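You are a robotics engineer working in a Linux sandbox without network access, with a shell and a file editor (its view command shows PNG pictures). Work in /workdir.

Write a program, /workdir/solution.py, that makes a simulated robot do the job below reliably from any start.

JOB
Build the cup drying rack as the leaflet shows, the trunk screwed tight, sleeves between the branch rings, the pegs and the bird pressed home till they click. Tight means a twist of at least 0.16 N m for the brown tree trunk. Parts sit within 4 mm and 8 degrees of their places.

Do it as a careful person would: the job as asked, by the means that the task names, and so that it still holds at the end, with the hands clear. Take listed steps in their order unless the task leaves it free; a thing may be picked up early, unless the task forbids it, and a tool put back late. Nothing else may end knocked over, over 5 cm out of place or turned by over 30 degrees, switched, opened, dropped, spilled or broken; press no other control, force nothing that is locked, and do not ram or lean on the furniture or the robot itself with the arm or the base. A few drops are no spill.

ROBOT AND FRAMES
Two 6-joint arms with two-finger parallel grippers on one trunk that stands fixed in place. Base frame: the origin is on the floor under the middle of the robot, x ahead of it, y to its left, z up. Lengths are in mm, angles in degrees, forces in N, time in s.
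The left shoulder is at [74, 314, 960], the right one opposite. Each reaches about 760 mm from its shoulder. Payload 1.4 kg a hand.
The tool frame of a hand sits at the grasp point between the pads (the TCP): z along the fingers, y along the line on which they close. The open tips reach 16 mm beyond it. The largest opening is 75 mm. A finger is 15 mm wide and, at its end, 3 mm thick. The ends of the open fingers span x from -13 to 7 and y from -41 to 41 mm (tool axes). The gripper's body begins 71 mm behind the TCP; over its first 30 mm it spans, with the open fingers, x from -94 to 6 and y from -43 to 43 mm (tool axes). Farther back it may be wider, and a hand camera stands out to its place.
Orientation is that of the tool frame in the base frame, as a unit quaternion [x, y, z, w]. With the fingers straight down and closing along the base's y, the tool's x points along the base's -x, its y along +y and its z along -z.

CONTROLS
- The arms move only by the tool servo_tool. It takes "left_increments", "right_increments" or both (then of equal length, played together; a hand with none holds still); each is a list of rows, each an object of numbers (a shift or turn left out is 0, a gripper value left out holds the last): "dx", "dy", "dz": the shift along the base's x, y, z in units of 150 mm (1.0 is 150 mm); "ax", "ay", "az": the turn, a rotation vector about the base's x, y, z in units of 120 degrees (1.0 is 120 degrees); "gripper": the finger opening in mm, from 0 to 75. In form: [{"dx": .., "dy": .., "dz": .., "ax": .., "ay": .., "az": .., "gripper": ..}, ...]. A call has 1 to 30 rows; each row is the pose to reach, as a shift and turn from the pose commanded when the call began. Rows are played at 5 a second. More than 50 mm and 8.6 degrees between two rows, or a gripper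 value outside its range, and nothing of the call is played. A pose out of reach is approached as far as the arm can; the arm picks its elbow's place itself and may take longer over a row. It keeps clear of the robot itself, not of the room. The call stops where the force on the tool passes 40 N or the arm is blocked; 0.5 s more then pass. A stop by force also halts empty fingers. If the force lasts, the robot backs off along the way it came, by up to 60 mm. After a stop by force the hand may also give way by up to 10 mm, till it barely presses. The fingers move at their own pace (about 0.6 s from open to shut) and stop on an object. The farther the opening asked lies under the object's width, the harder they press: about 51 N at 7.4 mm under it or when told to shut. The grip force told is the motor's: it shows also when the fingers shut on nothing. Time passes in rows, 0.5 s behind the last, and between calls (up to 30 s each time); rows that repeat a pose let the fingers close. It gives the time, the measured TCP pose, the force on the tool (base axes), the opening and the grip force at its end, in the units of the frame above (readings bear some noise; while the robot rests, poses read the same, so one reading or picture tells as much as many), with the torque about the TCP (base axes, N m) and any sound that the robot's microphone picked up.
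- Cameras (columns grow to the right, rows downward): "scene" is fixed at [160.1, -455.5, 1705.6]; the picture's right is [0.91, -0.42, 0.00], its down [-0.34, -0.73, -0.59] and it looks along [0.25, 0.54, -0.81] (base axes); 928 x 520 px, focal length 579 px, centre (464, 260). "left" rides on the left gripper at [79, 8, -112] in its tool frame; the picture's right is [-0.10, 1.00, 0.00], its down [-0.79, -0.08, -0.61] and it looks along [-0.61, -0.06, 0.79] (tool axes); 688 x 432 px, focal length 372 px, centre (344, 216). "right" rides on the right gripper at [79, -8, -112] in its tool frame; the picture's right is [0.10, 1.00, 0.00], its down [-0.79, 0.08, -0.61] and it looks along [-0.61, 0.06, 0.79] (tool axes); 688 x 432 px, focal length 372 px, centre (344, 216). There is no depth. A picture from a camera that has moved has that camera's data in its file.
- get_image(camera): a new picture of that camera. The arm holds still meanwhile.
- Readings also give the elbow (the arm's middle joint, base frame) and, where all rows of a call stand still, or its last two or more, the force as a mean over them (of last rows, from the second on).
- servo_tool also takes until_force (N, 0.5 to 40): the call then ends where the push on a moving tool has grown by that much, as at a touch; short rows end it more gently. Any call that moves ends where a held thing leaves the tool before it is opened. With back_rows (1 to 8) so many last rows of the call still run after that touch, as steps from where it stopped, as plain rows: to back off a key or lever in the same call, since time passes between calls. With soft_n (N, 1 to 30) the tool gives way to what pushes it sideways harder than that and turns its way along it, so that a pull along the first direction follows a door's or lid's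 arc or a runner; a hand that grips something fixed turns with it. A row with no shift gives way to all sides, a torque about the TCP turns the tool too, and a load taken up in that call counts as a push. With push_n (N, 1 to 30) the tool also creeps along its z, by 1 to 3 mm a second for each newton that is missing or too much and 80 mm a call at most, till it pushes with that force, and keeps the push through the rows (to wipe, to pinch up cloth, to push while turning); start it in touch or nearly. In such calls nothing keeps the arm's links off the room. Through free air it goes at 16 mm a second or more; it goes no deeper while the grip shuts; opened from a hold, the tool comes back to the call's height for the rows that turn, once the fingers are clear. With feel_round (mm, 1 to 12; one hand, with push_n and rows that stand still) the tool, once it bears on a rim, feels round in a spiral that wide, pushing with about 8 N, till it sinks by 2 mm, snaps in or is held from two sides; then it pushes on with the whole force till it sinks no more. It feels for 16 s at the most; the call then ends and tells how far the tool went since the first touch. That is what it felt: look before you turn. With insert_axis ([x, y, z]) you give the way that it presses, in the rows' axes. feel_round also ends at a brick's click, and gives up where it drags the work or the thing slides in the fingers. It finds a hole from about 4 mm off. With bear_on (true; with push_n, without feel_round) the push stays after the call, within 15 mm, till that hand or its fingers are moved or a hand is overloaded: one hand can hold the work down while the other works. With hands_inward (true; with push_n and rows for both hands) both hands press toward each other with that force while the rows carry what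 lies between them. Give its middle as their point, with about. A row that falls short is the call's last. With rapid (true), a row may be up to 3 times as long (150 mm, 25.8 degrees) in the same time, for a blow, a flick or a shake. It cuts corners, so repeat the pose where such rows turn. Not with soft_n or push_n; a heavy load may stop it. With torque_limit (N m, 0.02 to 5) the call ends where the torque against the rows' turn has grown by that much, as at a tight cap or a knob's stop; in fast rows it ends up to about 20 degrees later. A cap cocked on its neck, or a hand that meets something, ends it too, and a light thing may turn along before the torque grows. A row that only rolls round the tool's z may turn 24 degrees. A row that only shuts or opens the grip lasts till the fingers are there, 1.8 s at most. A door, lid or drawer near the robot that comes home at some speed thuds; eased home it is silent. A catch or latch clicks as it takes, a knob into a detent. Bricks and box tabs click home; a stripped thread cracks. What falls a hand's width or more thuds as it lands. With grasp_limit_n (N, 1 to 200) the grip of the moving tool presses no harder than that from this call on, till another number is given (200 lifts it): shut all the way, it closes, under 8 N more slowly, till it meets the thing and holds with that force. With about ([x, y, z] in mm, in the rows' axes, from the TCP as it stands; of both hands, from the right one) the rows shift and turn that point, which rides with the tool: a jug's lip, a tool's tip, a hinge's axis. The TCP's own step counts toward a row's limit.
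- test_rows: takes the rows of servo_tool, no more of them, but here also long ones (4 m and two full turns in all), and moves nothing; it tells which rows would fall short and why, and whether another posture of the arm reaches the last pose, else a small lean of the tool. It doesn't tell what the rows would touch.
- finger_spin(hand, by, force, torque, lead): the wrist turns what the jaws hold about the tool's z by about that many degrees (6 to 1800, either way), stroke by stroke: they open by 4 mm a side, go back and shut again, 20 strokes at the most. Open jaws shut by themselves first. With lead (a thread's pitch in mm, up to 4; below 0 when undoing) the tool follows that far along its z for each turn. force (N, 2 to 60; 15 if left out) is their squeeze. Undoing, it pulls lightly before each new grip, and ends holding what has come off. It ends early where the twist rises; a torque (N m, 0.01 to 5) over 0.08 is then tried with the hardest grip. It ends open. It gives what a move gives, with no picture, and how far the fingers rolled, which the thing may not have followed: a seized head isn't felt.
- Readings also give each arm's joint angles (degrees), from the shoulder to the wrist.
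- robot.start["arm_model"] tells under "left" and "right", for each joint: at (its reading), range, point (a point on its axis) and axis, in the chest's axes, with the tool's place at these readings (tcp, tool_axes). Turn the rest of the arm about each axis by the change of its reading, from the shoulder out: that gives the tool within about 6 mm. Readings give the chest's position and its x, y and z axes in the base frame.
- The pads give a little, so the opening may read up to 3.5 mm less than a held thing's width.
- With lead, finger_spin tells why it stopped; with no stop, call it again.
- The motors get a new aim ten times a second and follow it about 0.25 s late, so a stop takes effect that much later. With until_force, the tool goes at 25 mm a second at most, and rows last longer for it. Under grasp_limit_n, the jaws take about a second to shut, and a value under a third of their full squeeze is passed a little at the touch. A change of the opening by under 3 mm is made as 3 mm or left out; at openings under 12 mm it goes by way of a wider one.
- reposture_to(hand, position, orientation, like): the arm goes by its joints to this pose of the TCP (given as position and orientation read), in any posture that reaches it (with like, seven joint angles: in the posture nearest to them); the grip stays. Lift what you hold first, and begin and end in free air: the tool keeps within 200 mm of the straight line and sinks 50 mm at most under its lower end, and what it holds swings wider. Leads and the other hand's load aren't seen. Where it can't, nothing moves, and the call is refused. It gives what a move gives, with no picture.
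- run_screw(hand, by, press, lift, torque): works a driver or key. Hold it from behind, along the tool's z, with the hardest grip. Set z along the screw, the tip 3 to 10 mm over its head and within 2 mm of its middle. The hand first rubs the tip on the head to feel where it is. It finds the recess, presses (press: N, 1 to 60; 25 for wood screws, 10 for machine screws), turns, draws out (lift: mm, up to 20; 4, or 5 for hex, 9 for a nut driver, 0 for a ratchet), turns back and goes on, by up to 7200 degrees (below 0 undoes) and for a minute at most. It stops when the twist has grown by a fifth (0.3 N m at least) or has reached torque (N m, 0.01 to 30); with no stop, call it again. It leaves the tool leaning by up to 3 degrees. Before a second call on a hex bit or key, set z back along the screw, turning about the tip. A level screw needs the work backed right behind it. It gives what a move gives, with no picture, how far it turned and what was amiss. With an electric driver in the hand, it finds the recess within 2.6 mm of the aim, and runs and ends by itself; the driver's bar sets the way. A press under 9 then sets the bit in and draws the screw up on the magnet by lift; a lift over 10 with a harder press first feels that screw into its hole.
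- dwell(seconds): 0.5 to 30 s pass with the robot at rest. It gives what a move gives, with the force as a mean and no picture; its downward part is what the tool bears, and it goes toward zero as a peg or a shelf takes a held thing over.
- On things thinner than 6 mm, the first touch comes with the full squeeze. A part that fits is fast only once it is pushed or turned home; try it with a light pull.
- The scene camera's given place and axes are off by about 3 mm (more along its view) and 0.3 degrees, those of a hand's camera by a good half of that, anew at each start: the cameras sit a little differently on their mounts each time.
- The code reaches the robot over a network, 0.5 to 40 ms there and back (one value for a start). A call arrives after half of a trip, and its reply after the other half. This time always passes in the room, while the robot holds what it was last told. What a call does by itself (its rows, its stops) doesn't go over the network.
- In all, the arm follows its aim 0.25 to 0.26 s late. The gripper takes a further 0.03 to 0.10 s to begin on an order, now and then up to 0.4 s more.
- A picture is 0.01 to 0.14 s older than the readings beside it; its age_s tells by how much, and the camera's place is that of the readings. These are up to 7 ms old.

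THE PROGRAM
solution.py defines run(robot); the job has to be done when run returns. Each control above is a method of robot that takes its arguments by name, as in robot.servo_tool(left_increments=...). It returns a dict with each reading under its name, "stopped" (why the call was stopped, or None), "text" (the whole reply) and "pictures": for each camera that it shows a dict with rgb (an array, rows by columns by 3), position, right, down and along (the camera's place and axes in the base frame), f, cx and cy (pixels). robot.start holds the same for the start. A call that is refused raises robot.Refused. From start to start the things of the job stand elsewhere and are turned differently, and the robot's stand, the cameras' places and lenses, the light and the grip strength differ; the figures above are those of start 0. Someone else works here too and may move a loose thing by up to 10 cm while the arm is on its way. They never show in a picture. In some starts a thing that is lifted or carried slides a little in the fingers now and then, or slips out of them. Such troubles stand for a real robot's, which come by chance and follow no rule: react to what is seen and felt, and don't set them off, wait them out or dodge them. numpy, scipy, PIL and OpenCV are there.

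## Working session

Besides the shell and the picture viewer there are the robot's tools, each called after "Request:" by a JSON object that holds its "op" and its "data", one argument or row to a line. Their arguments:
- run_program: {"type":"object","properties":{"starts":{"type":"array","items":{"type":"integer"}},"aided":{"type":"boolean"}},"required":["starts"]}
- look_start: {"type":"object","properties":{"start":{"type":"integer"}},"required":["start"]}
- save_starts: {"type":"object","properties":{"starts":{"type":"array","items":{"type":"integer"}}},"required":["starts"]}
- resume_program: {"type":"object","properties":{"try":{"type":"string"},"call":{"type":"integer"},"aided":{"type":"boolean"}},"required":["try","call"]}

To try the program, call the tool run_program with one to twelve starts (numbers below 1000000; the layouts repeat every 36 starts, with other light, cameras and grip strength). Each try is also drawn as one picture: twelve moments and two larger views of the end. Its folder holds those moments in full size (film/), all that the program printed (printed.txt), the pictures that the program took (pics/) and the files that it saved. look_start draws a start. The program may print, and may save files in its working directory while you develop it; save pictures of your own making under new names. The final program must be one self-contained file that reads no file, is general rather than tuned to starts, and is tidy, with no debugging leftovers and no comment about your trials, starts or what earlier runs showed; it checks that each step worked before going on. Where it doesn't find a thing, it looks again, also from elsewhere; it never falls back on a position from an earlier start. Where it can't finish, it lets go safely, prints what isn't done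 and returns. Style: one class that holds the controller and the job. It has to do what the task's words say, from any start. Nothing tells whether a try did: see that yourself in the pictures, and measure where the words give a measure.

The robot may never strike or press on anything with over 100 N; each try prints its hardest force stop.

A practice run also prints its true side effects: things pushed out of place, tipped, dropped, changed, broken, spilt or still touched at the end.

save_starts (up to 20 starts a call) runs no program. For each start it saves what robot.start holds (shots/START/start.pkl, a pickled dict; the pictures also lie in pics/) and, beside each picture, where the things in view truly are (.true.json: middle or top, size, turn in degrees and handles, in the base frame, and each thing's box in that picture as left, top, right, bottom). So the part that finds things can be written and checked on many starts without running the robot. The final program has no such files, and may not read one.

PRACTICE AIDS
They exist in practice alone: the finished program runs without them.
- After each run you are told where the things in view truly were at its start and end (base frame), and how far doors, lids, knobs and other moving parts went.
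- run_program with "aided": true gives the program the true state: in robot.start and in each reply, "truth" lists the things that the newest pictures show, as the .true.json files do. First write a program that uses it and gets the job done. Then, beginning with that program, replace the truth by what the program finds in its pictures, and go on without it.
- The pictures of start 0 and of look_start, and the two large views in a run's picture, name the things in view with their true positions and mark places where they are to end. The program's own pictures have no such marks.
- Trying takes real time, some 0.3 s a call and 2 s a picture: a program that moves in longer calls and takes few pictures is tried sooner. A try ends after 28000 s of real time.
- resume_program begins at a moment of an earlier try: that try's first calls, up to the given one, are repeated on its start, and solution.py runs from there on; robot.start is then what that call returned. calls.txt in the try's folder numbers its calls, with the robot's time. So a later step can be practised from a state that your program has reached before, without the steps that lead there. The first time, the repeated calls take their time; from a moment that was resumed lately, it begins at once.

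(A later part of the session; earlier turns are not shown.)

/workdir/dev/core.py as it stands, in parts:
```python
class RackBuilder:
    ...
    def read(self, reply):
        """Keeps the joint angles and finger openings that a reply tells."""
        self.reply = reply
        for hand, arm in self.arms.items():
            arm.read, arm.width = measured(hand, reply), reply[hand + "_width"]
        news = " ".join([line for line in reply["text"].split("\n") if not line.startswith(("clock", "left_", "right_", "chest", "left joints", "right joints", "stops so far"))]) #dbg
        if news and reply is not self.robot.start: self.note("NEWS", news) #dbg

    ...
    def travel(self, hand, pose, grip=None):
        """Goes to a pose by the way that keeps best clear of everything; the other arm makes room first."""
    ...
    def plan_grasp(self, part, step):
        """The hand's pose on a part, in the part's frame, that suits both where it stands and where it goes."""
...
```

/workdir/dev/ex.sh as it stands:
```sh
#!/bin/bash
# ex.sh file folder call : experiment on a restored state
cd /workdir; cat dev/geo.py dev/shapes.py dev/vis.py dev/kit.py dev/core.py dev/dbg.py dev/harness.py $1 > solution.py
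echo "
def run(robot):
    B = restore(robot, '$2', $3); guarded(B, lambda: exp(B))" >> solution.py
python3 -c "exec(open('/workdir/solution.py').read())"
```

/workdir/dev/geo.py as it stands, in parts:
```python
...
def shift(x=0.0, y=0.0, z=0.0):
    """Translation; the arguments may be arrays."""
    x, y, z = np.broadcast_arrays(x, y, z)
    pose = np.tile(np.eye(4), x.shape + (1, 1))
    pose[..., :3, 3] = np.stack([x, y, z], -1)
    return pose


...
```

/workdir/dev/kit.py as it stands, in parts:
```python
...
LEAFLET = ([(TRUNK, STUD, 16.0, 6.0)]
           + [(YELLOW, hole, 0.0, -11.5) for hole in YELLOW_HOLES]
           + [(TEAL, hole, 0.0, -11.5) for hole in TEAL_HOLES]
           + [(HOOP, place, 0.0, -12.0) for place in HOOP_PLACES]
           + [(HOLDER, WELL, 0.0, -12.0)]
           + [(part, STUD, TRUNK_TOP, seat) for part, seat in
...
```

Request:
{"op": "resume_program", "data": {
  "try": "061_start1513",
  "call": 371,
  "aided": true
}}

```text
start 1513: the program ran to its end; ended at 703 s after 37 calls; force stops 0; side effects: none; picture: runs/063_start1513/film.png
truly, at the start (base frame, mm): green rack base middle [507.0, -26.0, 763.0], turned -96.0 degrees; white plate hoop middle [406.0, 327.0, 784.0], turned -94.0 degrees; white plate hoop middle [403.0, 287.0, 784.0], turned -94.0 degrees; white plate hoop middle [401.0, 247.0, 784.0], turned -94.0 degrees; white plate hoop middle [398.0, 207.0, 784.0], turned -94.0 degrees; blue spoon holder middle [352.0, -236.0, 775.0], turned 88.0 degrees; large green branch ring middle [546.0, -259.0, 762.0], turned 88.0 degrees; brown trunk sleeve middle [395.0, -343.0, 759.0], turned 88.0 degrees; medium orange branch ring middle [445.0, -250.0, 762.0], turned 88.0 degrees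; brown trunk sleeve middle [392.0, -398.0, 759.0], turned 88.0 degrees; small pink branch ring middle [464.0, -371.0, 762.0], turned 88.0 degrees; short yellow peg middle [527.0, 333.0, 780.0], turned 86.0 degrees; short yellow peg middle [524.0, 283.0, 780.0], turned 86.0 degrees; short yellow peg middle [520.0, 233.0, 780.0], turned 86.0 degrees; short yellow peg middle [516.0, 184.0, 780.0], turned 86.0 degrees; tall teal peg middle [577.0, 330.0, 803.0], turned 86.0 degrees
truly, at the end (base frame, mm): green rack base middle [417.0, -20.0, 763.0], turned 43.0 degrees; white plate hoop middle [406.0, 328.0, 784.0], turned -94.0 degrees; white plate hoop middle [403.0, 288.0, 784.0], turned -94.0 degrees; white plate hoop middle [401.0, 248.0, 784.0], turned -94.0 degrees; white plate hoop middle [398.0, 208.0, 784.0], turned -94.0 degrees; blue spoon holder middle [352.0, -236.0, 775.0], turned 88.0 degrees; large green branch ring middle [546.0, -259.0, 762.0], turned 88.0 degrees; brown trunk sleeve middle [395.0, -343.0, 759.0], turned 88.0 degrees; medium orange branch ring middle [445.0, -250.0, 762.0], turned 88.0 degrees; brown trunk sleeve middle [392.0, -398.0, 759.0], turned 88.0 degrees; small pink branch ring middle [464.0, -371.0, 762.0], turned 88.0 degrees; short yellow peg middle [427.0, 72.0, 784.0], turned 56.0 degrees; short yellow peg middle [509.0, -17.0, 784.0], turned 51.0 degrees; short yellow peg middle [455.0, 42.0, 784.0], turned 31.0 degrees; short yellow peg middle [482.0, 13.0, 784.0], turned 61.0 degrees; tall teal peg middle [513.0, 41.0, 807.0], turned 54.0 degrees
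sture; short by 8.0 mm and 0.0 degrees; no clear posture reaches the last pos
  probe 15 left hand would fall short: row 1 (row 1: the arm can't take that pose from this posture; short by 13.0 mm and 0.0 degrees; no clear posture reaches the last po
  probe 20 left hand would fall short: row 1 (row 1: the arm can't take that pose from this posture; short by 18.0 mm and 0.0 degrees; no clear posture reaches the last po
  probe 25 left hand would fall short: row 1 (row 1: the arm can't take that pose from this posture; short by 24.0 mm and 0.0 degrees; no clear posture reaches the last po
  probe 30 left hand would fall short: row 1 (row 1: the arm can't take that pose from this posture; short by 28.0 mm and 0.0 degrees; no clear posture reaches the last po
  probe 40 left hand would fall short: row 1 (row 1: the arm can't take that pose from this posture; short by 38.0 mm and 0.0 degrees; no clear posture reaches the last po
399 read [-8.1 44.2 62.1 59.  -1.4 -2.1] aim(before) [-7.5 54.6 46.9 62.4 -0.5 -1.2] [8.1, 44.2, 0.0, 62.1, 59.0, 91.4, 2.1] [529.8, 235.6, 894.0] []
400 read [-7.8 69.  18.  80.2 -1.4 -2.1] aim(before) [-7.5 54.6 46.9 62.4 -0.5 -1.2] [7.9, 69.0, 0.0, 18.0, 80.2, 91.4, 2.1] [573.9, 231.7, 883.0] []
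  probe 0 every row is in reach
  probe 5 left hand would fall short: row 1 (row 1: the arm can't take that pose from this posture; short by 4.0 mm and 0.0 degrees; no clear posture reaches the last pos
  probe 10 left hand would fall short: row 1 (row 1: the arm can't take that pose from this posture; short by 9.0 mm and 0.0 degrees; no clear posture reaches the last pos
  probe 15 left hand would fall short: row 1 (row 1: the arm can't take that pose from this posture; short by 13.0 mm and 0.0 degrees; no clear posture reaches the last po
  probe 20 left hand would fall short: row 1 (row 1: the arm can't take that pose from this posture; short by 19.0 mm and 0.0 degrees; no clear posture reaches the last po
  probe 25 left hand would fall short: row 1 (row 1: the arm can't take that pose from this posture; short by 24.0 mm and 0.0 degrees; no clear posture reaches the last po
  probe 30 left hand would fall short: row 1 (row 1: the arm can't take that pose from this posture; short by 29.0 mm and 0.0 degrees; no clear posture reaches the last po
  probe 40 left hand would fall short: row 1 (row 1: the arm can't take that pose from this posture; short by 39.0 mm and 0.0 degrees; no clear posture reaches the last po
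seated 7 calls 408 real 11
```

```bash
cd /workdir; cut -c1-230 runs/063_start1513/printed.txt | head -60; grep -l "can't take that pose" runs/*/log.txt
```

```text
clock: 696.1
left_position: [559.5, 236.7, 868.4]
left_orientation: [0.047, 0.992, 0.002, 0.118]
left_ft_force: [-3.5, 0.8, -1.0]
left_mean force: [-3.41, 0.21, -0.67]
left_moment: [-0.01, -0.04, -0.02]
left_width: 27.4
left_grasp_force: 0.0
left_joint angles: [7.5, 55.7, 0.0, 47.2, 63.7, 91.4, 2.0]
left_elbow: [296.1, 268.9, 1109.1]
left hand out of reach, approached as far as the arm can: row 1 (row 1: the arm can't take that pose from this posture; short by 0.0 mm and 4.0 degrees)
right_position: [311.8, -424.5, 1008.5]
right_orientation: [0.153, 0.985, 0.012, 0.073]
right_ft_force: [-0.8, -0.6, 0.7]
right_mean force: [0.39, -0.04, -0.18]
right_moment: [-0.05, 0.01, 0.0]
right_width: 74.5
right_grasp_force: 0.2
right_joint angles: [-27.2, 4.7, 0.0, 92.4, 75.4, 86.1, -9.3]
right_elbow: [97.1, -319.0, 1223.1]
left joints allow a turn about the tool's z of: [120.0, -120.0]
chest position: [0.0, -0.1, 959.9]
chest axes: [[1.0, 0.0, 0.0], [0.0, 1.0, 0.0], [0.0, 0.0, 1.0]]
read [-7.5 55.7 47.2 63.7 -1.4 -2. ] aim [-7.5 54.6 46.9 62.4 -0.5 -1.2]
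  probe 0 every row is in reach
  probe 5 left hand would fall short: row 1 (row 1: the arm can't take that pose from this posture; short by 11.0 mm and 0.0 degrees; no clear posture reaches the last po
  probe 10 left hand would fall short: row 1 (row 1: the arm can't take that pose from this posture; short by 16.0 mm and 0.0 degrees; no clear posture reaches the last po
  probe 15 left hand would fall short: row 1 (row 1: the arm can't take that pose from this posture; short by 14.0 mm and 0.0 degrees; no clear posture reaches the last po
  probe 20 left hand would fall short: row 1 (row 1: the arm can't take that pose from this posture; short by 18.0 mm and 0.0 degrees; no clear posture reaches the last po
  probe 25 left hand would fall short: row 1 (row 1: the arm can't take that pose from this posture; short by 22.0 mm and 0.0 degrees; no clear posture reaches the last po
  probe 30 left hand would fall short: row 1 (row 1: the arm can't take that pose from this posture; short by 27.0 mm and 0.0 degrees; no clear posture reaches the last po
  probe 40 left hand would fall short: row 1 (row 1: the arm can't take that pose from this posture; short by 37.0 mm and 0.0 degrees; no clear posture reaches the last po
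380 read [-7.5 55.7 47.2 63.6 -1.4 -2. ] aim(before) [-7.5 54.6 46.9 62.4 -0.5 -1.2] [7.5, 55.7, 0.0, 47.2, 63.7, 91.4, 2.0] [559.6, 236.7, 868.5] []
381 read [-7.5 55.7 47.2 63.6 -1.4 -2. ] aim(before) [-7.5 54.6 46.9 62.4 -0.5 -1.2] [7.5, 55.7, 0.0, 47.2, 63.7, 91.4, 2.0] [559.6, 236.7, 868.5] []
  probe 0 every row is in reach
  probe 5 left hand would fall short: row 1 (row 1: the arm can't take that pose from this posture; short by 11.0 mm and 0.0 degrees; no clear posture reaches the last po
  probe 10 left hand would fall short: row 1 (row 1: the arm can't take that pose from this posture; short by 16.0 mm and 0.0 degrees; no clear posture reaches the last po
  probe 15 left hand would fall short: row 1 (row 1: the arm can't take that pose from this posture; short by 14.0 mm and 0.0 degrees; no clear posture reaches the last po
  probe 20 left hand would fall short: row 1 (row 1: the arm can't take that pose from this posture; short by 18.0 mm and 0.0 degrees; no clear posture reaches the last po
  probe 25 left hand would fall short: row 1 (row 1: the arm can't take that pose from this posture; short by 22.0 mm and 0.0 degrees; no clear posture reaches the last po
  probe 30 left hand would fall short: row 1 (row 1: the arm can't take that pose from this posture; short by 27.0 mm and 0.0 degrees; no clear posture reaches the last po
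  probe 40 left hand would fall short: row 1 (row 1: the arm can't take that pose from this posture; short by 37.0 mm and 0.0 degrees; no clear posture reaches the last po
390 read [-7.6 67.5 20.3 78.8 -1.4 -2. ] aim(before) [-7.5 54.6 46.9 62.4 -0.5 -1.2] [7.6, 67.5, 0.0, 20.3, 78.8, 91.4, 2.0] [574.9, 233.7, 886.5] []
  probe 0 every row is in reach
  probe 5 left hand would fall short: row 1 (row 1: the arm can't take that pose from this posture; short by 3.0 mm and 0.0 degrees; no clear posture reaches the last pos
  probe 10 left hand would fall short: row 1 (row 1: the arm can't take that pose from this posture; short by 8.0 mm and 0.0 degrees; no clear posture reaches the last pos
  probe 15 left hand would fall short: row 1 (row 1: the arm can't take that pose from this posture; short by 13.0 mm and 0.0 degrees; no clear posture reaches the last po
  probe 20 left hand would fall short: row 1 (row 1: the arm can't take that pose from this posture; short by 18.0 mm and 0.0 degrees; no clear posture reaches the last po
  probe 25 left hand would fall short: row 1 (row 1: the arm can't take that pose from this posture; short by 24.0 mm and 0.0 degrees; no clear posture reaches the last po
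  probe 30 left hand would fall short: row 1 (row 1: the arm can't take that pose from this posture; short by 28.0 mm and 0.0 degrees; no clear posture reaches the last po
  probe 40 left hand would fall short: row 1 (row 1: the arm can't take that pose from this posture; short by 38.0 mm and 0.0 degrees; no clear posture reaches the last po
399 read [-8.1 44.2 62.1 59.  -1.4 -2.1] aim(before) [-7.5 54.6 46.9 62.4 -0.5 -1.2] [8.1, 44.2, 0.0, 62.1, 59.0, 91.4, 2.1] [529.8, 235.6, 894.0] []
400 read [-7.8 69.  18.  80.2 -1.4 -2.1] aim(before) [-7.5 54.6 46.9 62.4 -0.5 -1.2] [7.9, 69.0, 0.0, 18.0, 80.2, 91.4, 2.1] [573.9, 231.7, 883.0] []
  probe 0 every row is in reach
  probe 5 left hand would fall short: row 1 (row 1: the arm can't take that pose from this posture; short by 4.0 mm and 0.0 degrees; no clear posture reaches the last pos
  probe 10 left hand would fall short: row 1 (row 1: the arm can't take that pose from this posture; short by 9.0 mm and 0.0 degrees; no clear posture reaches the last pos
  probe 15 left hand would fall short: row 1 (row 1: the arm can't take that pose from this posture; short by 13.0 mm and 0.0 degrees; no clear posture reaches the last po
  probe 20 left hand would fall short: row 1 (row 1: the arm can't take that pose from this posture; short by 19.0 mm and 0.0 degrees; no clear posture reaches the last po
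  probe 25 left hand would fall short: row 1 (row 1: the arm can't take that pose from this posture; short by 24.0 mm and 0.0 degrees; no clear posture reaches the last po
  probe 30 left hand would fall short: row 1 (row 1: the arm can't take that pose from this posture; short by 29.0 mm and 0.0 degrees; no clear posture reaches the last po
runs/039_start38/log.txt
runs/039_start57/log.txt
runs/041_start57/log.txt
runs/042_start45/log.txt
runs/047_start92/log.txt
runs/053_start225/log.txt
runs/057_start1046/log.txt
runs/059_start1511/log.txt
runs/061_start1513/log.txt
runs/061_start1521/log.txt
```

```bash
cd /workdir; for f in $(grep -l "can't take that pose" runs/*/log.txt); do echo == $f; grep -B2 -A1 "can't take that pose" $f | cut -c1-150 | grep -v NEWS | head -9; done; cut -c1-200 runs/062_start1513/printed.txt | head -40
```

```text
== runs/039_start38/log.txt
 134   stroke 0.84 [13.3 35.2  1.2] twist 0.14 w 10.4 base 1.00/122 by [-0.7  2.3 -0.1  0.  -0.  -1.3]
 137   stroke 0.88 [13.4 35.5  1. ] twist 0.16 w 10.5 base 1.00/115 by [-1.1  0.7  0.   0.  -0.  -1.8]
 138 STOP lead [  -8.3    2.7   -2.9    4.6  -44.6 -122.5] [0.8, -0.4, -1.3]
--
 152   stroke 0.86 [13.3 34.4  2. ] twist 0.19 w 10.2 base 1.00/109 by [ 1.1  5.5 -0.   0.   0.  -1.1]
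 155   stroke 0.89 [13.5 35.   1.3] twist 0.29 w 10.7 base 1.00/104 by [-0.   0.6  0.2  0.  -0.  -0.4]
 156 STOP lead [  -8.6    2.6   -2.6    3.8  -44.7 -122.6] [0.1, -0.1, 0.3]
== runs/039_start57/log.txt
 136   stroke 0.90 [13.  35.7  0.6] twist 0.17 w 10.6 base 1.00/50 by [ 0.4 -0.1 -0.   0.  -0.  -0. ]
 139   stroke 0.86 [13.1 35.8  0.2] twist 0.38 w 9.2 base 1.00/53 by [ 0.5  1.   0.   0.  -0.  -0.5]
 140 STOP lead [ -14.7    3.1   -2.9    3.2  -72.3 -120.7] [-0.4, 0.9, 0.3]
--
 145 screw 40.0 110.0 21 11.859808137368393
 151   stroke 0.88 [12.1 35.5  4.2] twist 0.42 w 9.2 base 1.00/25 by [0. 0. 0. 0. 0. 0.]
 152 STOP lead [ -14.7    2.5   -1.     1.6  -73.1 -120.9] [2.8, 3.9, 1.1]
--
 157 screw 40.0 110.0 21 11.453369868881982
== runs/041_start57/log.txt
 185     twist 0.30 w 10.3 idle 0.06 [-4.3, -6.3, 0.0]
 186     twist 0.12 w 10.3 idle 0.06 [-1.9, -4.1, 0.6]
 187 STOP lead [ -14.6   -1.3    3.3   -3.3  -70.  -114.8] [-0.5, 0.3, -0.6]
== runs/042_start45/log.txt
 646 plan orange ring [396. -95. 748.] worth 16.0 margin 9.2
 646 take orange ring [396. -95. 748.] tilt 35 z 21 [ 37.  29. 126.  -3.  21.  33.]
 648 STOP lead [-0.6 -0.8  0.7 -1.7  0.7  0.9] [0.6, -0.2, -0.3]
== runs/047_start92/log.txt
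 656 plan orange ring [ 410. -185.  748.] worth 17.1 margin 9.2
 656 take orange ring [ 410. -185.  748.] tilt 25 z 20 [ 20.  27. 125.   4.   9.  20.]
 658 STOP lead [-0.3 -1.1  1.  -1.8  1.   0.9] [-0.1, 0.0, 0.6]
== runs/053_start225/log.txt
 618 plan orange ring [395. -95. 748.] worth 16.0 margin 9.2
 618 take orange ring [395. -95. 748.] tilt 35 z 21 [ 37.  29. 126.  -3.  21.  34.]
 620 STOP lead [-0.4 -1.5  0.8 -1.2  1.   1. ] [-0.3, 0.1, 0.3]
== runs/057_start1046/log.txt
 270 plan yellow peg [541. 169. 749.] worth 17.9 margin 9.5
 270 take yellow peg [541. 169. 749.] tilt 30 z 47 [-15.  43.  91.  16.  -0.  -0.]
 272 STOP lead [ 0.  -1.7  1.  -1.8  1.2  0.8] [0.2, -0.1, -0.4]
== runs/059_start1511/log.txt
 809   IN bird attempt (0, 0) []
 813   CHECK bird 0.15/15 [-0.5  0.9  4. ] lean 0.8 yaw 0.9 click True base 0.00/0 tru 0.00/0 gre 0.01/1 sle 0.00/0 ora 0.04/7 sle 0.00/0 pin 0.14/28 
 815 STOP lead [ 0.2  1.8 -4.1 -0.6  0.9  0.8] [-1.3, -2.9, -2.3]
== runs/061_start1513/log.txt
 369 plan teal peg [585. 203. 749.] worth 18.4 margin 9.3
 369 take teal peg [585. 203. 749.] tilt 20 z 86 [-10.  57.  53.  50.  -0.  -0.]
 371 STOP lead [ 0.  -1.2 -0.3 -1.3  1.   0.8] [-4.3, 0.3, -1.6]
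== runs/061_start1521/log.txt
 659 plan orange ring [395. -95. 748.] worth 16.0 margin 9.1
 659 take orange ring [395. -95. 748.] tilt 35 z 21 [ 37.  29. 126.  -3.  21.  34.]
 661 STOP lead [-0.3 -1.9  1.1 -1.3  0.9  1.1] [-0.8, -0.6, -0.3]
--
 729 plan pink ring [ 427. -223.  748.] worth 15.7 margin 6.3
 729 take pink ring [ 427. -223.  748.] tilt 35 z 21 [ 19.  28. 127.   1.  26.  45.]
 731 STOP lead [-0.3 -1.2  0.7 -1.1  1.1  1.4] [-0.5, 0.4, 0.0]
target [-7.8 56.7 45.2 63.7 -1.2 -1.2] lag [0.25 1.91 1.12 1.33 0.84 0.75]
370 read [-7.5 54.7 47.  63.  -1.4 -1.9] aim(before) [-29.2  53.2  50.6  56.2  -1.9  -1.1] [7.6, 54.7, 0.0, 47.0, 63.0, 91.4, 1.9] [564.4, 235.9, 878.2] []
aim after sync [-7.5 54.3 46.8 62.2 -0.3 -1.2]
every row is in reach
5 every row is in reach
10 every row is in reach
15 every row is in reach
20 every row is in reach
25 left hand would fall short: row 1 (row 1: the arm can't take that pose from this posture; short by 5.0 mm and 0.0 degrees; no clear posture reaches the last pose from here; it does with the tool tu
30 left hand would fall short: row 1 (row 1: the arm can't take that pose from this posture; short by 9.0 mm and 0.0 degrees; no clear posture reaches the last pose from here; it does with the tool tu
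378 read [-7.6 54.2 48.  62.5 -1.6 -2. ] aim(before) [-7.5 54.3 46.8 62.2 -0.3 -1.2] [7.6, 54.2, 0.0, 48.0, 62.5, 91.6, 2.0] [563.6, 236.1, 878.4] []
379 read [-7.6 54.2 48.  62.5 -1.6 -2. ] aim(before) [-7.5 54.3 46.8 62.2 -0.3 -1.2] [7.6, 54.2, 0.0, 48.0, 62.5, 91.6, 2.0] [563.7, 236.1, 878.4] []
380 read [-7.6 54.2 48.  62.5 -1.6 -2. ] aim(before) [-7.5 54.3 46.8 62.2 -0.3 -1.2] [7.6, 54.2, 0.0, 48.0, 62.5, 91.6, 2.0] [563.7, 236.1, 878.4] []
0 every row is in reach
5 every row is in reach
10 every row is in reach
15 every row is in reach
20 every row is in reach
25 left hand would fall short: row 1 (row 1: the arm can't take that pose from this posture; short by 7.0 mm and 0.0 degrees; no clear posture reaches the last pose from here; it does with the tool tu
30 left hand would fall short: row 1 (row 1: the arm can't take that pose from this posture; short by 9.0 mm and 0.0 degrees; no clear posture reaches the last pose from here; it does with the tool tu
388 read [-7.6 54.7 46.7 63.  -1.4 -1.9] aim(before) [-7.5 54.3 46.8 62.2 -0.3 -1.2] [7.6, 54.7, 0.0, 46.7, 63.0, 91.4, 1.9] [565.9, 235.3, 879.8] []
389 read [-7.6 54.7 46.7 63.  -1.4 -1.9] aim(before) [-7.5 54.3 46.8 62.2 -0.3 -1.2] [7.6, 54.7, 0.0, 46.7, 63.0, 91.4, 1.9] [566.1, 235.3, 880.0] []
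seated 7 calls 389 real 595
```

```bash
cd /workdir; cat > dev/e32.py <<'EOF'

def exp(B):
    hand='left'; arm=B.arms[hand]
    old=B.read
    def rd(reply):
        old(reply)
        t=[l for l in reply['text'].split('\n') if not l.startswith(("clock", "left_", "right_", "chest", "left joints", "right joints", "stops so far"))]
        print(B.robot.n,reply['clock'],'read',arm.read.round(1),'aim(before)',arm.aim.round(1),reply['left_position'],t)
    B.read=rd
    st=B.robot._r.servo_tool
    class R:
        def __getattr__(s,n): return getattr(r0,n)
        def servo_tool(s,**k):
            print('rows',len(k['left_increments']),k['left_increments'][0],k['left_increments'][-1]); return r0.servo_tool(**k)
    r0=B.robot; B.robot=R()
    step=LEAFLET[len(B.seated)]; sort=step[0]
    plan=max((B.plan_grasp(p,step) for p in B.loose if p.kind is sort),key=lambda p:p.worth)
    pose=shift(z=40)@plan.part.pose@plan.grasp
    try: B.travel(hand,pose,grip=27.9)
    except RuntimeError as e: print('ERR',e)
    for d in (0,10,20,30): print(d,B.robot.test_rows(left_increments=[{'dx':d/150}])['text'][:140])
EOF
dev/ex.sh dev/e32.py 061_start1513 369
```

```text
(no output)
```

Request:
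{"op": "resume_program", "data": {
  "try": "061_start1513",
  "call": 369,
  "aided": true
}}

```text
start 1513: the program ran to its end; ended at 696 s after 6 calls; force stops 0; side effects: none; picture: runs/064_start1513/film.png
truly, at the start (base frame, mm): green rack base middle [507.0, -26.0, 763.0], turned -96.0 degrees; white plate hoop middle [406.0, 327.0, 784.0], turned -94.0 degrees; white plate hoop middle [403.0, 287.0, 784.0], turned -94.0 degrees; white plate hoop middle [401.0, 247.0, 784.0], turned -94.0 degrees; white plate hoop middle [398.0, 207.0, 784.0], turned -94.0 degrees; blue spoon holder middle [352.0, -236.0, 775.0], turned 88.0 degrees; large green branch ring middle [546.0, -259.0, 762.0], turned 88.0 degrees; brown trunk sleeve middle [395.0, -343.0, 759.0], turned 88.0 degrees; medium orange branch ring middle [445.0, -250.0, 762.0], turned 88.0 degrees; brown trunk sleeve middle [392.0, -398.0, 759.0], turned 88.0 degrees; small pink branch ring middle [464.0, -371.0, 762.0], turned 88.0 degrees; short yellow peg middle [527.0, 333.0, 780.0], turned 86.0 degrees; short yellow peg middle [524.0, 283.0, 780.0], turned 86.0 degrees; short yellow peg middle [520.0, 233.0, 780.0], turned 86.0 degrees; short yellow peg middle [516.0, 184.0, 780.0], turned 86.0 degrees; tall teal peg middle [577.0, 330.0, 803.0], turned 86.0 degrees
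truly, at the end (base frame, mm): green rack base middle [417.0, -20.0, 763.0], turned 43.0 degrees; white plate hoop middle [406.0, 328.0, 784.0], turned -94.0 degrees; white plate hoop middle [403.0, 288.0, 784.0], turned -94.0 degrees; white plate hoop middle [401.0, 248.0, 784.0], turned -94.0 degrees; white plate hoop middle [398.0, 208.0, 784.0], turned -94.0 degrees; blue spoon holder middle [352.0, -236.0, 775.0], turned 88.0 degrees; large green branch ring middle [546.0, -259.0, 762.0], turned 88.0 degrees; brown trunk sleeve middle [395.0, -343.0, 759.0], turned 88.0 degrees; medium orange branch ring middle [445.0, -250.0, 762.0], turned 88.0 degrees; brown trunk sleeve middle [392.0, -398.0, 759.0], turned 88.0 degrees; small pink branch ring middle [464.0, -371.0, 762.0], turned 88.0 degrees; short yellow peg middle [427.0, 72.0, 784.0], turned 56.0 degrees; short yellow peg middle [509.0, -17.0, 784.0], turned 51.0 degrees; short yellow peg middle [455.0, 42.0, 784.0], turned 31.0 degrees; short yellow peg middle [482.0, 13.0, 784.0], turned 61.0 degrees; tall teal peg middle [513.0, 41.0, 807.0], turned 54.0 degrees
rows 13 {'dx': -0.03283216331870562, 'dy': 0.018584060321515116, 'dz': -0.11995359999235612, 'ax': 0.014902427707143414, 'ay': 0.028390100307552273, 'az': 0.0003845330254363107} {'dx': 0.3298154514335215, 'dy': 1.227275111415089, 'dz': 0.024224946067481597, 'ax': -0.0030008397341943906, 'ay': 0.03132672726940173, 'az': 0.17690489533662979}
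370 694.4 read [-7.6 54.6 47.3 62.5 -1.6 -1.9] aim(before) [-29.2  53.2  50.6  56.2  -1.9  -1.1] [565.3, 236.0, 877.3] []
rows 4 {'dx': 0.0, 'dy': 0.0, 'dz': 0.0, 'ax': -7.093592552376995e-20, 'ay': -1.3252311172764653e-17, 'az': -2.836413303583774e-18, 'gripper': 27.9} {'dx': 0.0, 'dy': 0.0, 'dz': 0.0, 'ax': -7.093592552376995e-20, 'ay': -1.3252311172764653e-17, 'az': -2.836413303583774e-18, 'gripper': 27.9}
371 696.4 read [-7.5 54.4 48.1 62.4 -1.7 -2. ] aim(before) [-7.5 54.3 46.9 62.  -0.3 -1.2] [563.1, 237.1, 875.4] []
0 every row is in reach
10 every row is in reach
20 every row is in reach
30 left hand would fall short: row 1 (row 1: the arm can't take that pose from this posture; short by 8.0 mm and 0.0 degrees; no clear posture 
seated 7 calls 375 real 5
```

```bash
cd /workdir; cat > dev/e33.py <<'EOF'

def exp(B):
    hand='left'; arm=B.arms[hand]
    old=B.read
    def rd(reply):
        old(reply)
        t=[l for l in reply['text'].split('\n') if not l.startswith(("clock", "left_", "right_", "chest", "left joints", "right joints", "stops so far"))]
        print(B.robot.n,reply['clock'],'read',arm.read.round(1),'aim',arm.aim.round(1),reply['left_position'],t)
    B.read=rd
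    def probe():
        for d in (10,20,30,40): print('  probe',d,B.robot.test_rows(left_increments=[{'dx':d/150}])['text'][:125])
    def still(g=None,n=4):
        B.read(B.robot.servo_tool(left_increments=[{} if g is None else {'gripper':g}]*n))
    r=B.robot.start
    print('read',arm.read.round(1),'aim',arm.aim.round(1))
    B.read(B.robot.reposture_to(hand=hand,position=r['left_position'],orientation=r['left_orientation'],like=r['left_joint angles']))
    probe(); still()
    B.read(B.robot.servo_tool(left_increments=[{'dz':0.005}]*3))
    probe()
    B.read(B.robot.servo_tool(left_increments=[{'dx':-0.1},{'dx':-0.2},{'dx':-0.3},{'dx':-0.3},{'dx':-0.3}]))
    B.read(B.robot.servo_tool(left_increments=[{'dx':0.1},{'dx':0.2},{'dx':0.3},{'dx':0.3},{'dx':0.3}]))
    for k in range(3):
        r=B.reply
        B.read(B.robot.reposture_to(hand=hand,position=r['left_position'],orientation=r['left_orientation'],like=r['left_joint angles']))
        B.read(B.robot.servo_tool(left_increments=[{'dz':0.005}]*3))
        probe()
EOF
dev/ex.sh dev/e33.py 061_start1513 371
```

```text
(no output)
```

Request:
{"op": "resume_program", "data": {
  "try": "061_start1513",
  "call": 371,
  "aided": true
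}}

```text
start 1513: the program ran to its end; ended at 708 s after 31 calls; force stops 0; side effects: none; picture: runs/065_start1513/film.png
truly, at the start (base frame, mm): green rack base middle [507.0, -26.0, 763.0], turned -96.0 degrees; white plate hoop middle [406.0, 327.0, 784.0], turned -94.0 degrees; white plate hoop middle [403.0, 287.0, 784.0], turned -94.0 degrees; white plate hoop middle [401.0, 247.0, 784.0], turned -94.0 degrees; white plate hoop middle [398.0, 207.0, 784.0], turned -94.0 degrees; blue spoon holder middle [352.0, -236.0, 775.0], turned 88.0 degrees; large green branch ring middle [546.0, -259.0, 762.0], turned 88.0 degrees; brown trunk sleeve middle [395.0, -343.0, 759.0], turned 88.0 degrees; medium orange branch ring middle [445.0, -250.0, 762.0], turned 88.0 degrees; brown trunk sleeve middle [392.0, -398.0, 759.0], turned 88.0 degrees; small pink branch ring middle [464.0, -371.0, 762.0], turned 88.0 degrees; short yellow peg middle [527.0, 333.0, 780.0], turned 86.0 degrees; short yellow peg middle [524.0, 283.0, 780.0], turned 86.0 degrees; short yellow peg middle [520.0, 233.0, 780.0], turned 86.0 degrees; short yellow peg middle [516.0, 184.0, 780.0], turned 86.0 degrees; tall teal peg middle [577.0, 330.0, 803.0], turned 86.0 degrees
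truly, at the end (base frame, mm): green rack base middle [417.0, -20.0, 763.0], turned 43.0 degrees; white plate hoop middle [406.0, 328.0, 784.0], turned -94.0 degrees; white plate hoop middle [403.0, 288.0, 784.0], turned -94.0 degrees; white plate hoop middle [401.0, 248.0, 784.0], turned -94.0 degrees; white plate hoop middle [398.0, 208.0, 784.0], turned -94.0 degrees; blue spoon holder middle [352.0, -236.0, 775.0], turned 88.0 degrees; large green branch ring middle [546.0, -259.0, 762.0], turned 88.0 degrees; brown trunk sleeve middle [395.0, -343.0, 759.0], turned 88.0 degrees; medium orange branch ring middle [445.0, -250.0, 762.0], turned 88.0 degrees; brown trunk sleeve middle [392.0, -398.0, 759.0], turned 88.0 degrees; small pink branch ring middle [464.0, -371.0, 762.0], turned 88.0 degrees; short yellow peg middle [427.0, 72.0, 784.0], turned 56.0 degrees; short yellow peg middle [509.0, -17.0, 784.0], turned 51.0 degrees; short yellow peg middle [455.0, 42.0, 784.0], turned 31.0 degrees; short yellow peg middle [482.0, 13.0, 784.0], turned 61.0 degrees; tall teal peg middle [513.0, 41.0, 807.0], turned 54.0 degrees
ort by 17.0 mm and 0.0 degrees; n
377 698.1 read [-7.5 55.6 47.4 63.5 -1.4 -2. ] aim [-7.5 54.6 46.9 62.4 -0.5 -1.2] [559.3, 236.7, 868.4] []
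378 699.2 read [-7.5 55.6 47.4 63.5 -1.4 -2. ] aim [-7.5 54.6 46.9 62.4 -0.5 -1.2] [559.4, 236.7, 868.5] []
  probe 10 every row is in reach
  probe 20 every row is in reach
  probe 30 left hand would fall short: row 1 (row 1: the arm can't take that pose from this posture; short by 7.0 mm and 0.0 degrees; no
  probe 40 left hand would fall short: row 1 (row 1: the arm can't take that pose from this posture; short by 17.0 mm and 0.0 degrees; n
383 700.8 read [-7.8 44.1 72.3 54.2 -1.4 -2. ] aim [-7.5 54.6 46.9 62.4 -0.5 -1.2] [501.9, 242.1, 849.9] []
384 702.3 read [-7.6 54.3 45.9 62.6 -1.4 -2. ] aim [-7.5 54.6 46.9 62.4 -0.5 -1.2] [571.0, 234.2, 886.8] []
385 703.0 read [-7.6 54.4 45.7 62.6 -1.4 -2. ] aim [-7.5 54.6 46.9 62.4 -0.5 -1.2] [571.5, 234.0, 886.9] []
386 704.1 read [-7.6 54.4 45.7 62.6 -1.4 -2. ] aim [-7.5 54.6 46.9 62.4 -0.5 -1.2] [571.7, 233.9, 886.8] []
  probe 10 every row is in reach
  probe 20 every row is in reach
  probe 30 left hand would fall short: row 1 (row 1: the arm can't take that pose from this posture; short by 9.0 mm and 0.0 degrees; no
  probe 40 left hand would fall short: row 1 (row 1: the arm can't take that pose from this posture; short by 19.0 mm and 0.0 degrees; n
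391 704.9 read [-7.7 54.6 45.4 62.7 -1.4 -2. ] aim [-7.5 54.6 46.9 62.4 -0.5 -1.2] [572.0, 233.6, 886.9] []
392 706.0 read [-7.7 54.7 45.1 62.9 -1.4 -2. ] aim [-7.5 54.6 46.9 62.4 -0.5 -1.2] [572.2, 233.7, 887.3] []
  probe 10 every row is in reach
  probe 20 every row is in reach
  probe 30 left hand would fall short: row 1 (row 1: the arm can't take that pose from this posture; short by 9.0 mm and 0.0 degrees; no
  probe 40 left hand would fall short: row 1 (row 1: the arm can't take that pose from this posture; short by 19.0 mm and 0.0 degrees; n
397 706.7 read [-7.7 54.8 45.  62.9 -1.4 -2. ] aim [-7.5 54.6 46.9 62.4 -0.5 -1.2] [572.3, 233.6, 887.4] []
398 707.8 read [-7.7 54.8 44.9 63.  -1.4 -2. ] aim [-7.5 54.6 46.9 62.4 -0.5 -1.2] [572.5, 233.5, 887.5] []
  probe 10 every row is in reach
  probe 20 every row is in reach
  probe 30 left hand would fall short: row 1 (row 1: the arm can't take that pose from this posture; short by 10.0 mm and 0.0 degrees; n
  probe 40 left hand would fall short: row 1 (row 1: the arm can't take that pose from this posture; short by 20.0 mm and 0.0 degrees; n
seated 7 calls 402 real 9
```

```bash
cd /workdir; cut -c1-200 runs/065_start1513/printed.txt | head -60
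```

```text
read [-7.5 55.7 47.2 63.7 -1.4 -2. ] aim [-7.5 54.6 46.9 62.4 -0.5 -1.2]
372 696.8 read [-7.5 55.6 47.5 63.5 -1.4 -2. ] aim [-7.5 54.6 46.9 62.4 -0.5 -1.2] [559.3, 236.8, 868.4] []
  probe 10 every row is in reach
  probe 20 every row is in reach
  probe 30 left hand would fall short: row 1 (row 1: the arm can't take that pose from this posture; short by 7.0 mm and 0.0 degrees; no
  probe 40 left hand would fall short: row 1 (row 1: the arm can't take that pose from this posture; short by 17.0 mm and 0.0 degrees; n
377 698.1 read [-7.5 55.6 47.4 63.5 -1.4 -2. ] aim [-7.5 54.6 46.9 62.4 -0.5 -1.2] [559.3, 236.7, 868.4] []
378 699.2 read [-7.5 55.6 47.4 63.5 -1.4 -2. ] aim [-7.5 54.6 46.9 62.4 -0.5 -1.2] [559.4, 236.7, 868.5] []
  probe 10 every row is in reach
  probe 20 every row is in reach
  probe 30 left hand would fall short: row 1 (row 1: the arm can't take that pose from this posture; short by 7.0 mm and 0.0 degrees; no
  probe 40 left hand would fall short: row 1 (row 1: the arm can't take that pose from this posture; short by 17.0 mm and 0.0 degrees; n
383 700.8 read [-7.8 44.1 72.3 54.2 -1.4 -2. ] aim [-7.5 54.6 46.9 62.4 -0.5 -1.2] [501.9, 242.1, 849.9] []
384 702.3 read [-7.6 54.3 45.9 62.6 -1.4 -2. ] aim [-7.5 54.6 46.9 62.4 -0.5 -1.2] [571.0, 234.2, 886.8] []
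385 703.0 read [-7.6 54.4 45.7 62.6 -1.4 -2. ] aim [-7.5 54.6 46.9 62.4 -0.5 -1.2] [571.5, 234.0, 886.9] []
386 704.1 read [-7.6 54.4 45.7 62.6 -1.4 -2. ] aim [-7.5 54.6 46.9 62.4 -0.5 -1.2] [571.7, 233.9, 886.8] []
  probe 10 every row is in reach
  probe 20 every row is in reach
  probe 30 left hand would fall short: row 1 (row 1: the arm can't take that pose from this posture; short by 9.0 mm and 0.0 degrees; no
  probe 40 left hand would fall short: row 1 (row 1: the arm can't take that pose from this posture; short by 19.0 mm and 0.0 degrees; n
391 704.9 read [-7.7 54.6 45.4 62.7 -1.4 -2. ] aim [-7.5 54.6 46.9 62.4 -0.5 -1.2] [572.0, 233.6, 886.9] []
392 706.0 read [-7.7 54.7 45.1 62.9 -1.4 -2. ] aim [-7.5 54.6 46.9 62.4 -0.5 -1.2] [572.2, 233.7, 887.3] []
  probe 10 every row is in reach
  probe 20 every row is in reach
  probe 30 left hand would fall short: row 1 (row 1: the arm can't take that pose from this posture; short by 9.0 mm and 0.0 degrees; no
  probe 40 left hand would fall short: row 1 (row 1: the arm can't take that pose from this posture; short by 19.0 mm and 0.0 degrees; n
397 706.7 read [-7.7 54.8 45.  62.9 -1.4 -2. ] aim [-7.5 54.6 46.9 62.4 -0.5 -1.2] [572.3, 233.6, 887.4] []
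398 707.8 read [-7.7 54.8 44.9 63.  -1.4 -2. ] aim [-7.5 54.6 46.9 62.4 -0.5 -1.2] [572.5, 233.5, 887.5] []
  probe 10 every row is in reach
  probe 20 every row is in reach
  probe 30 left hand would fall short: row 1 (row 1: the arm can't take that pose from this posture; short by 10.0 mm and 0.0 degrees; n
  probe 40 left hand would fall short: row 1 (row 1: the arm can't take that pose from this posture; short by 20.0 mm and 0.0 degrees; n
seated 7 calls 402 real 9
```

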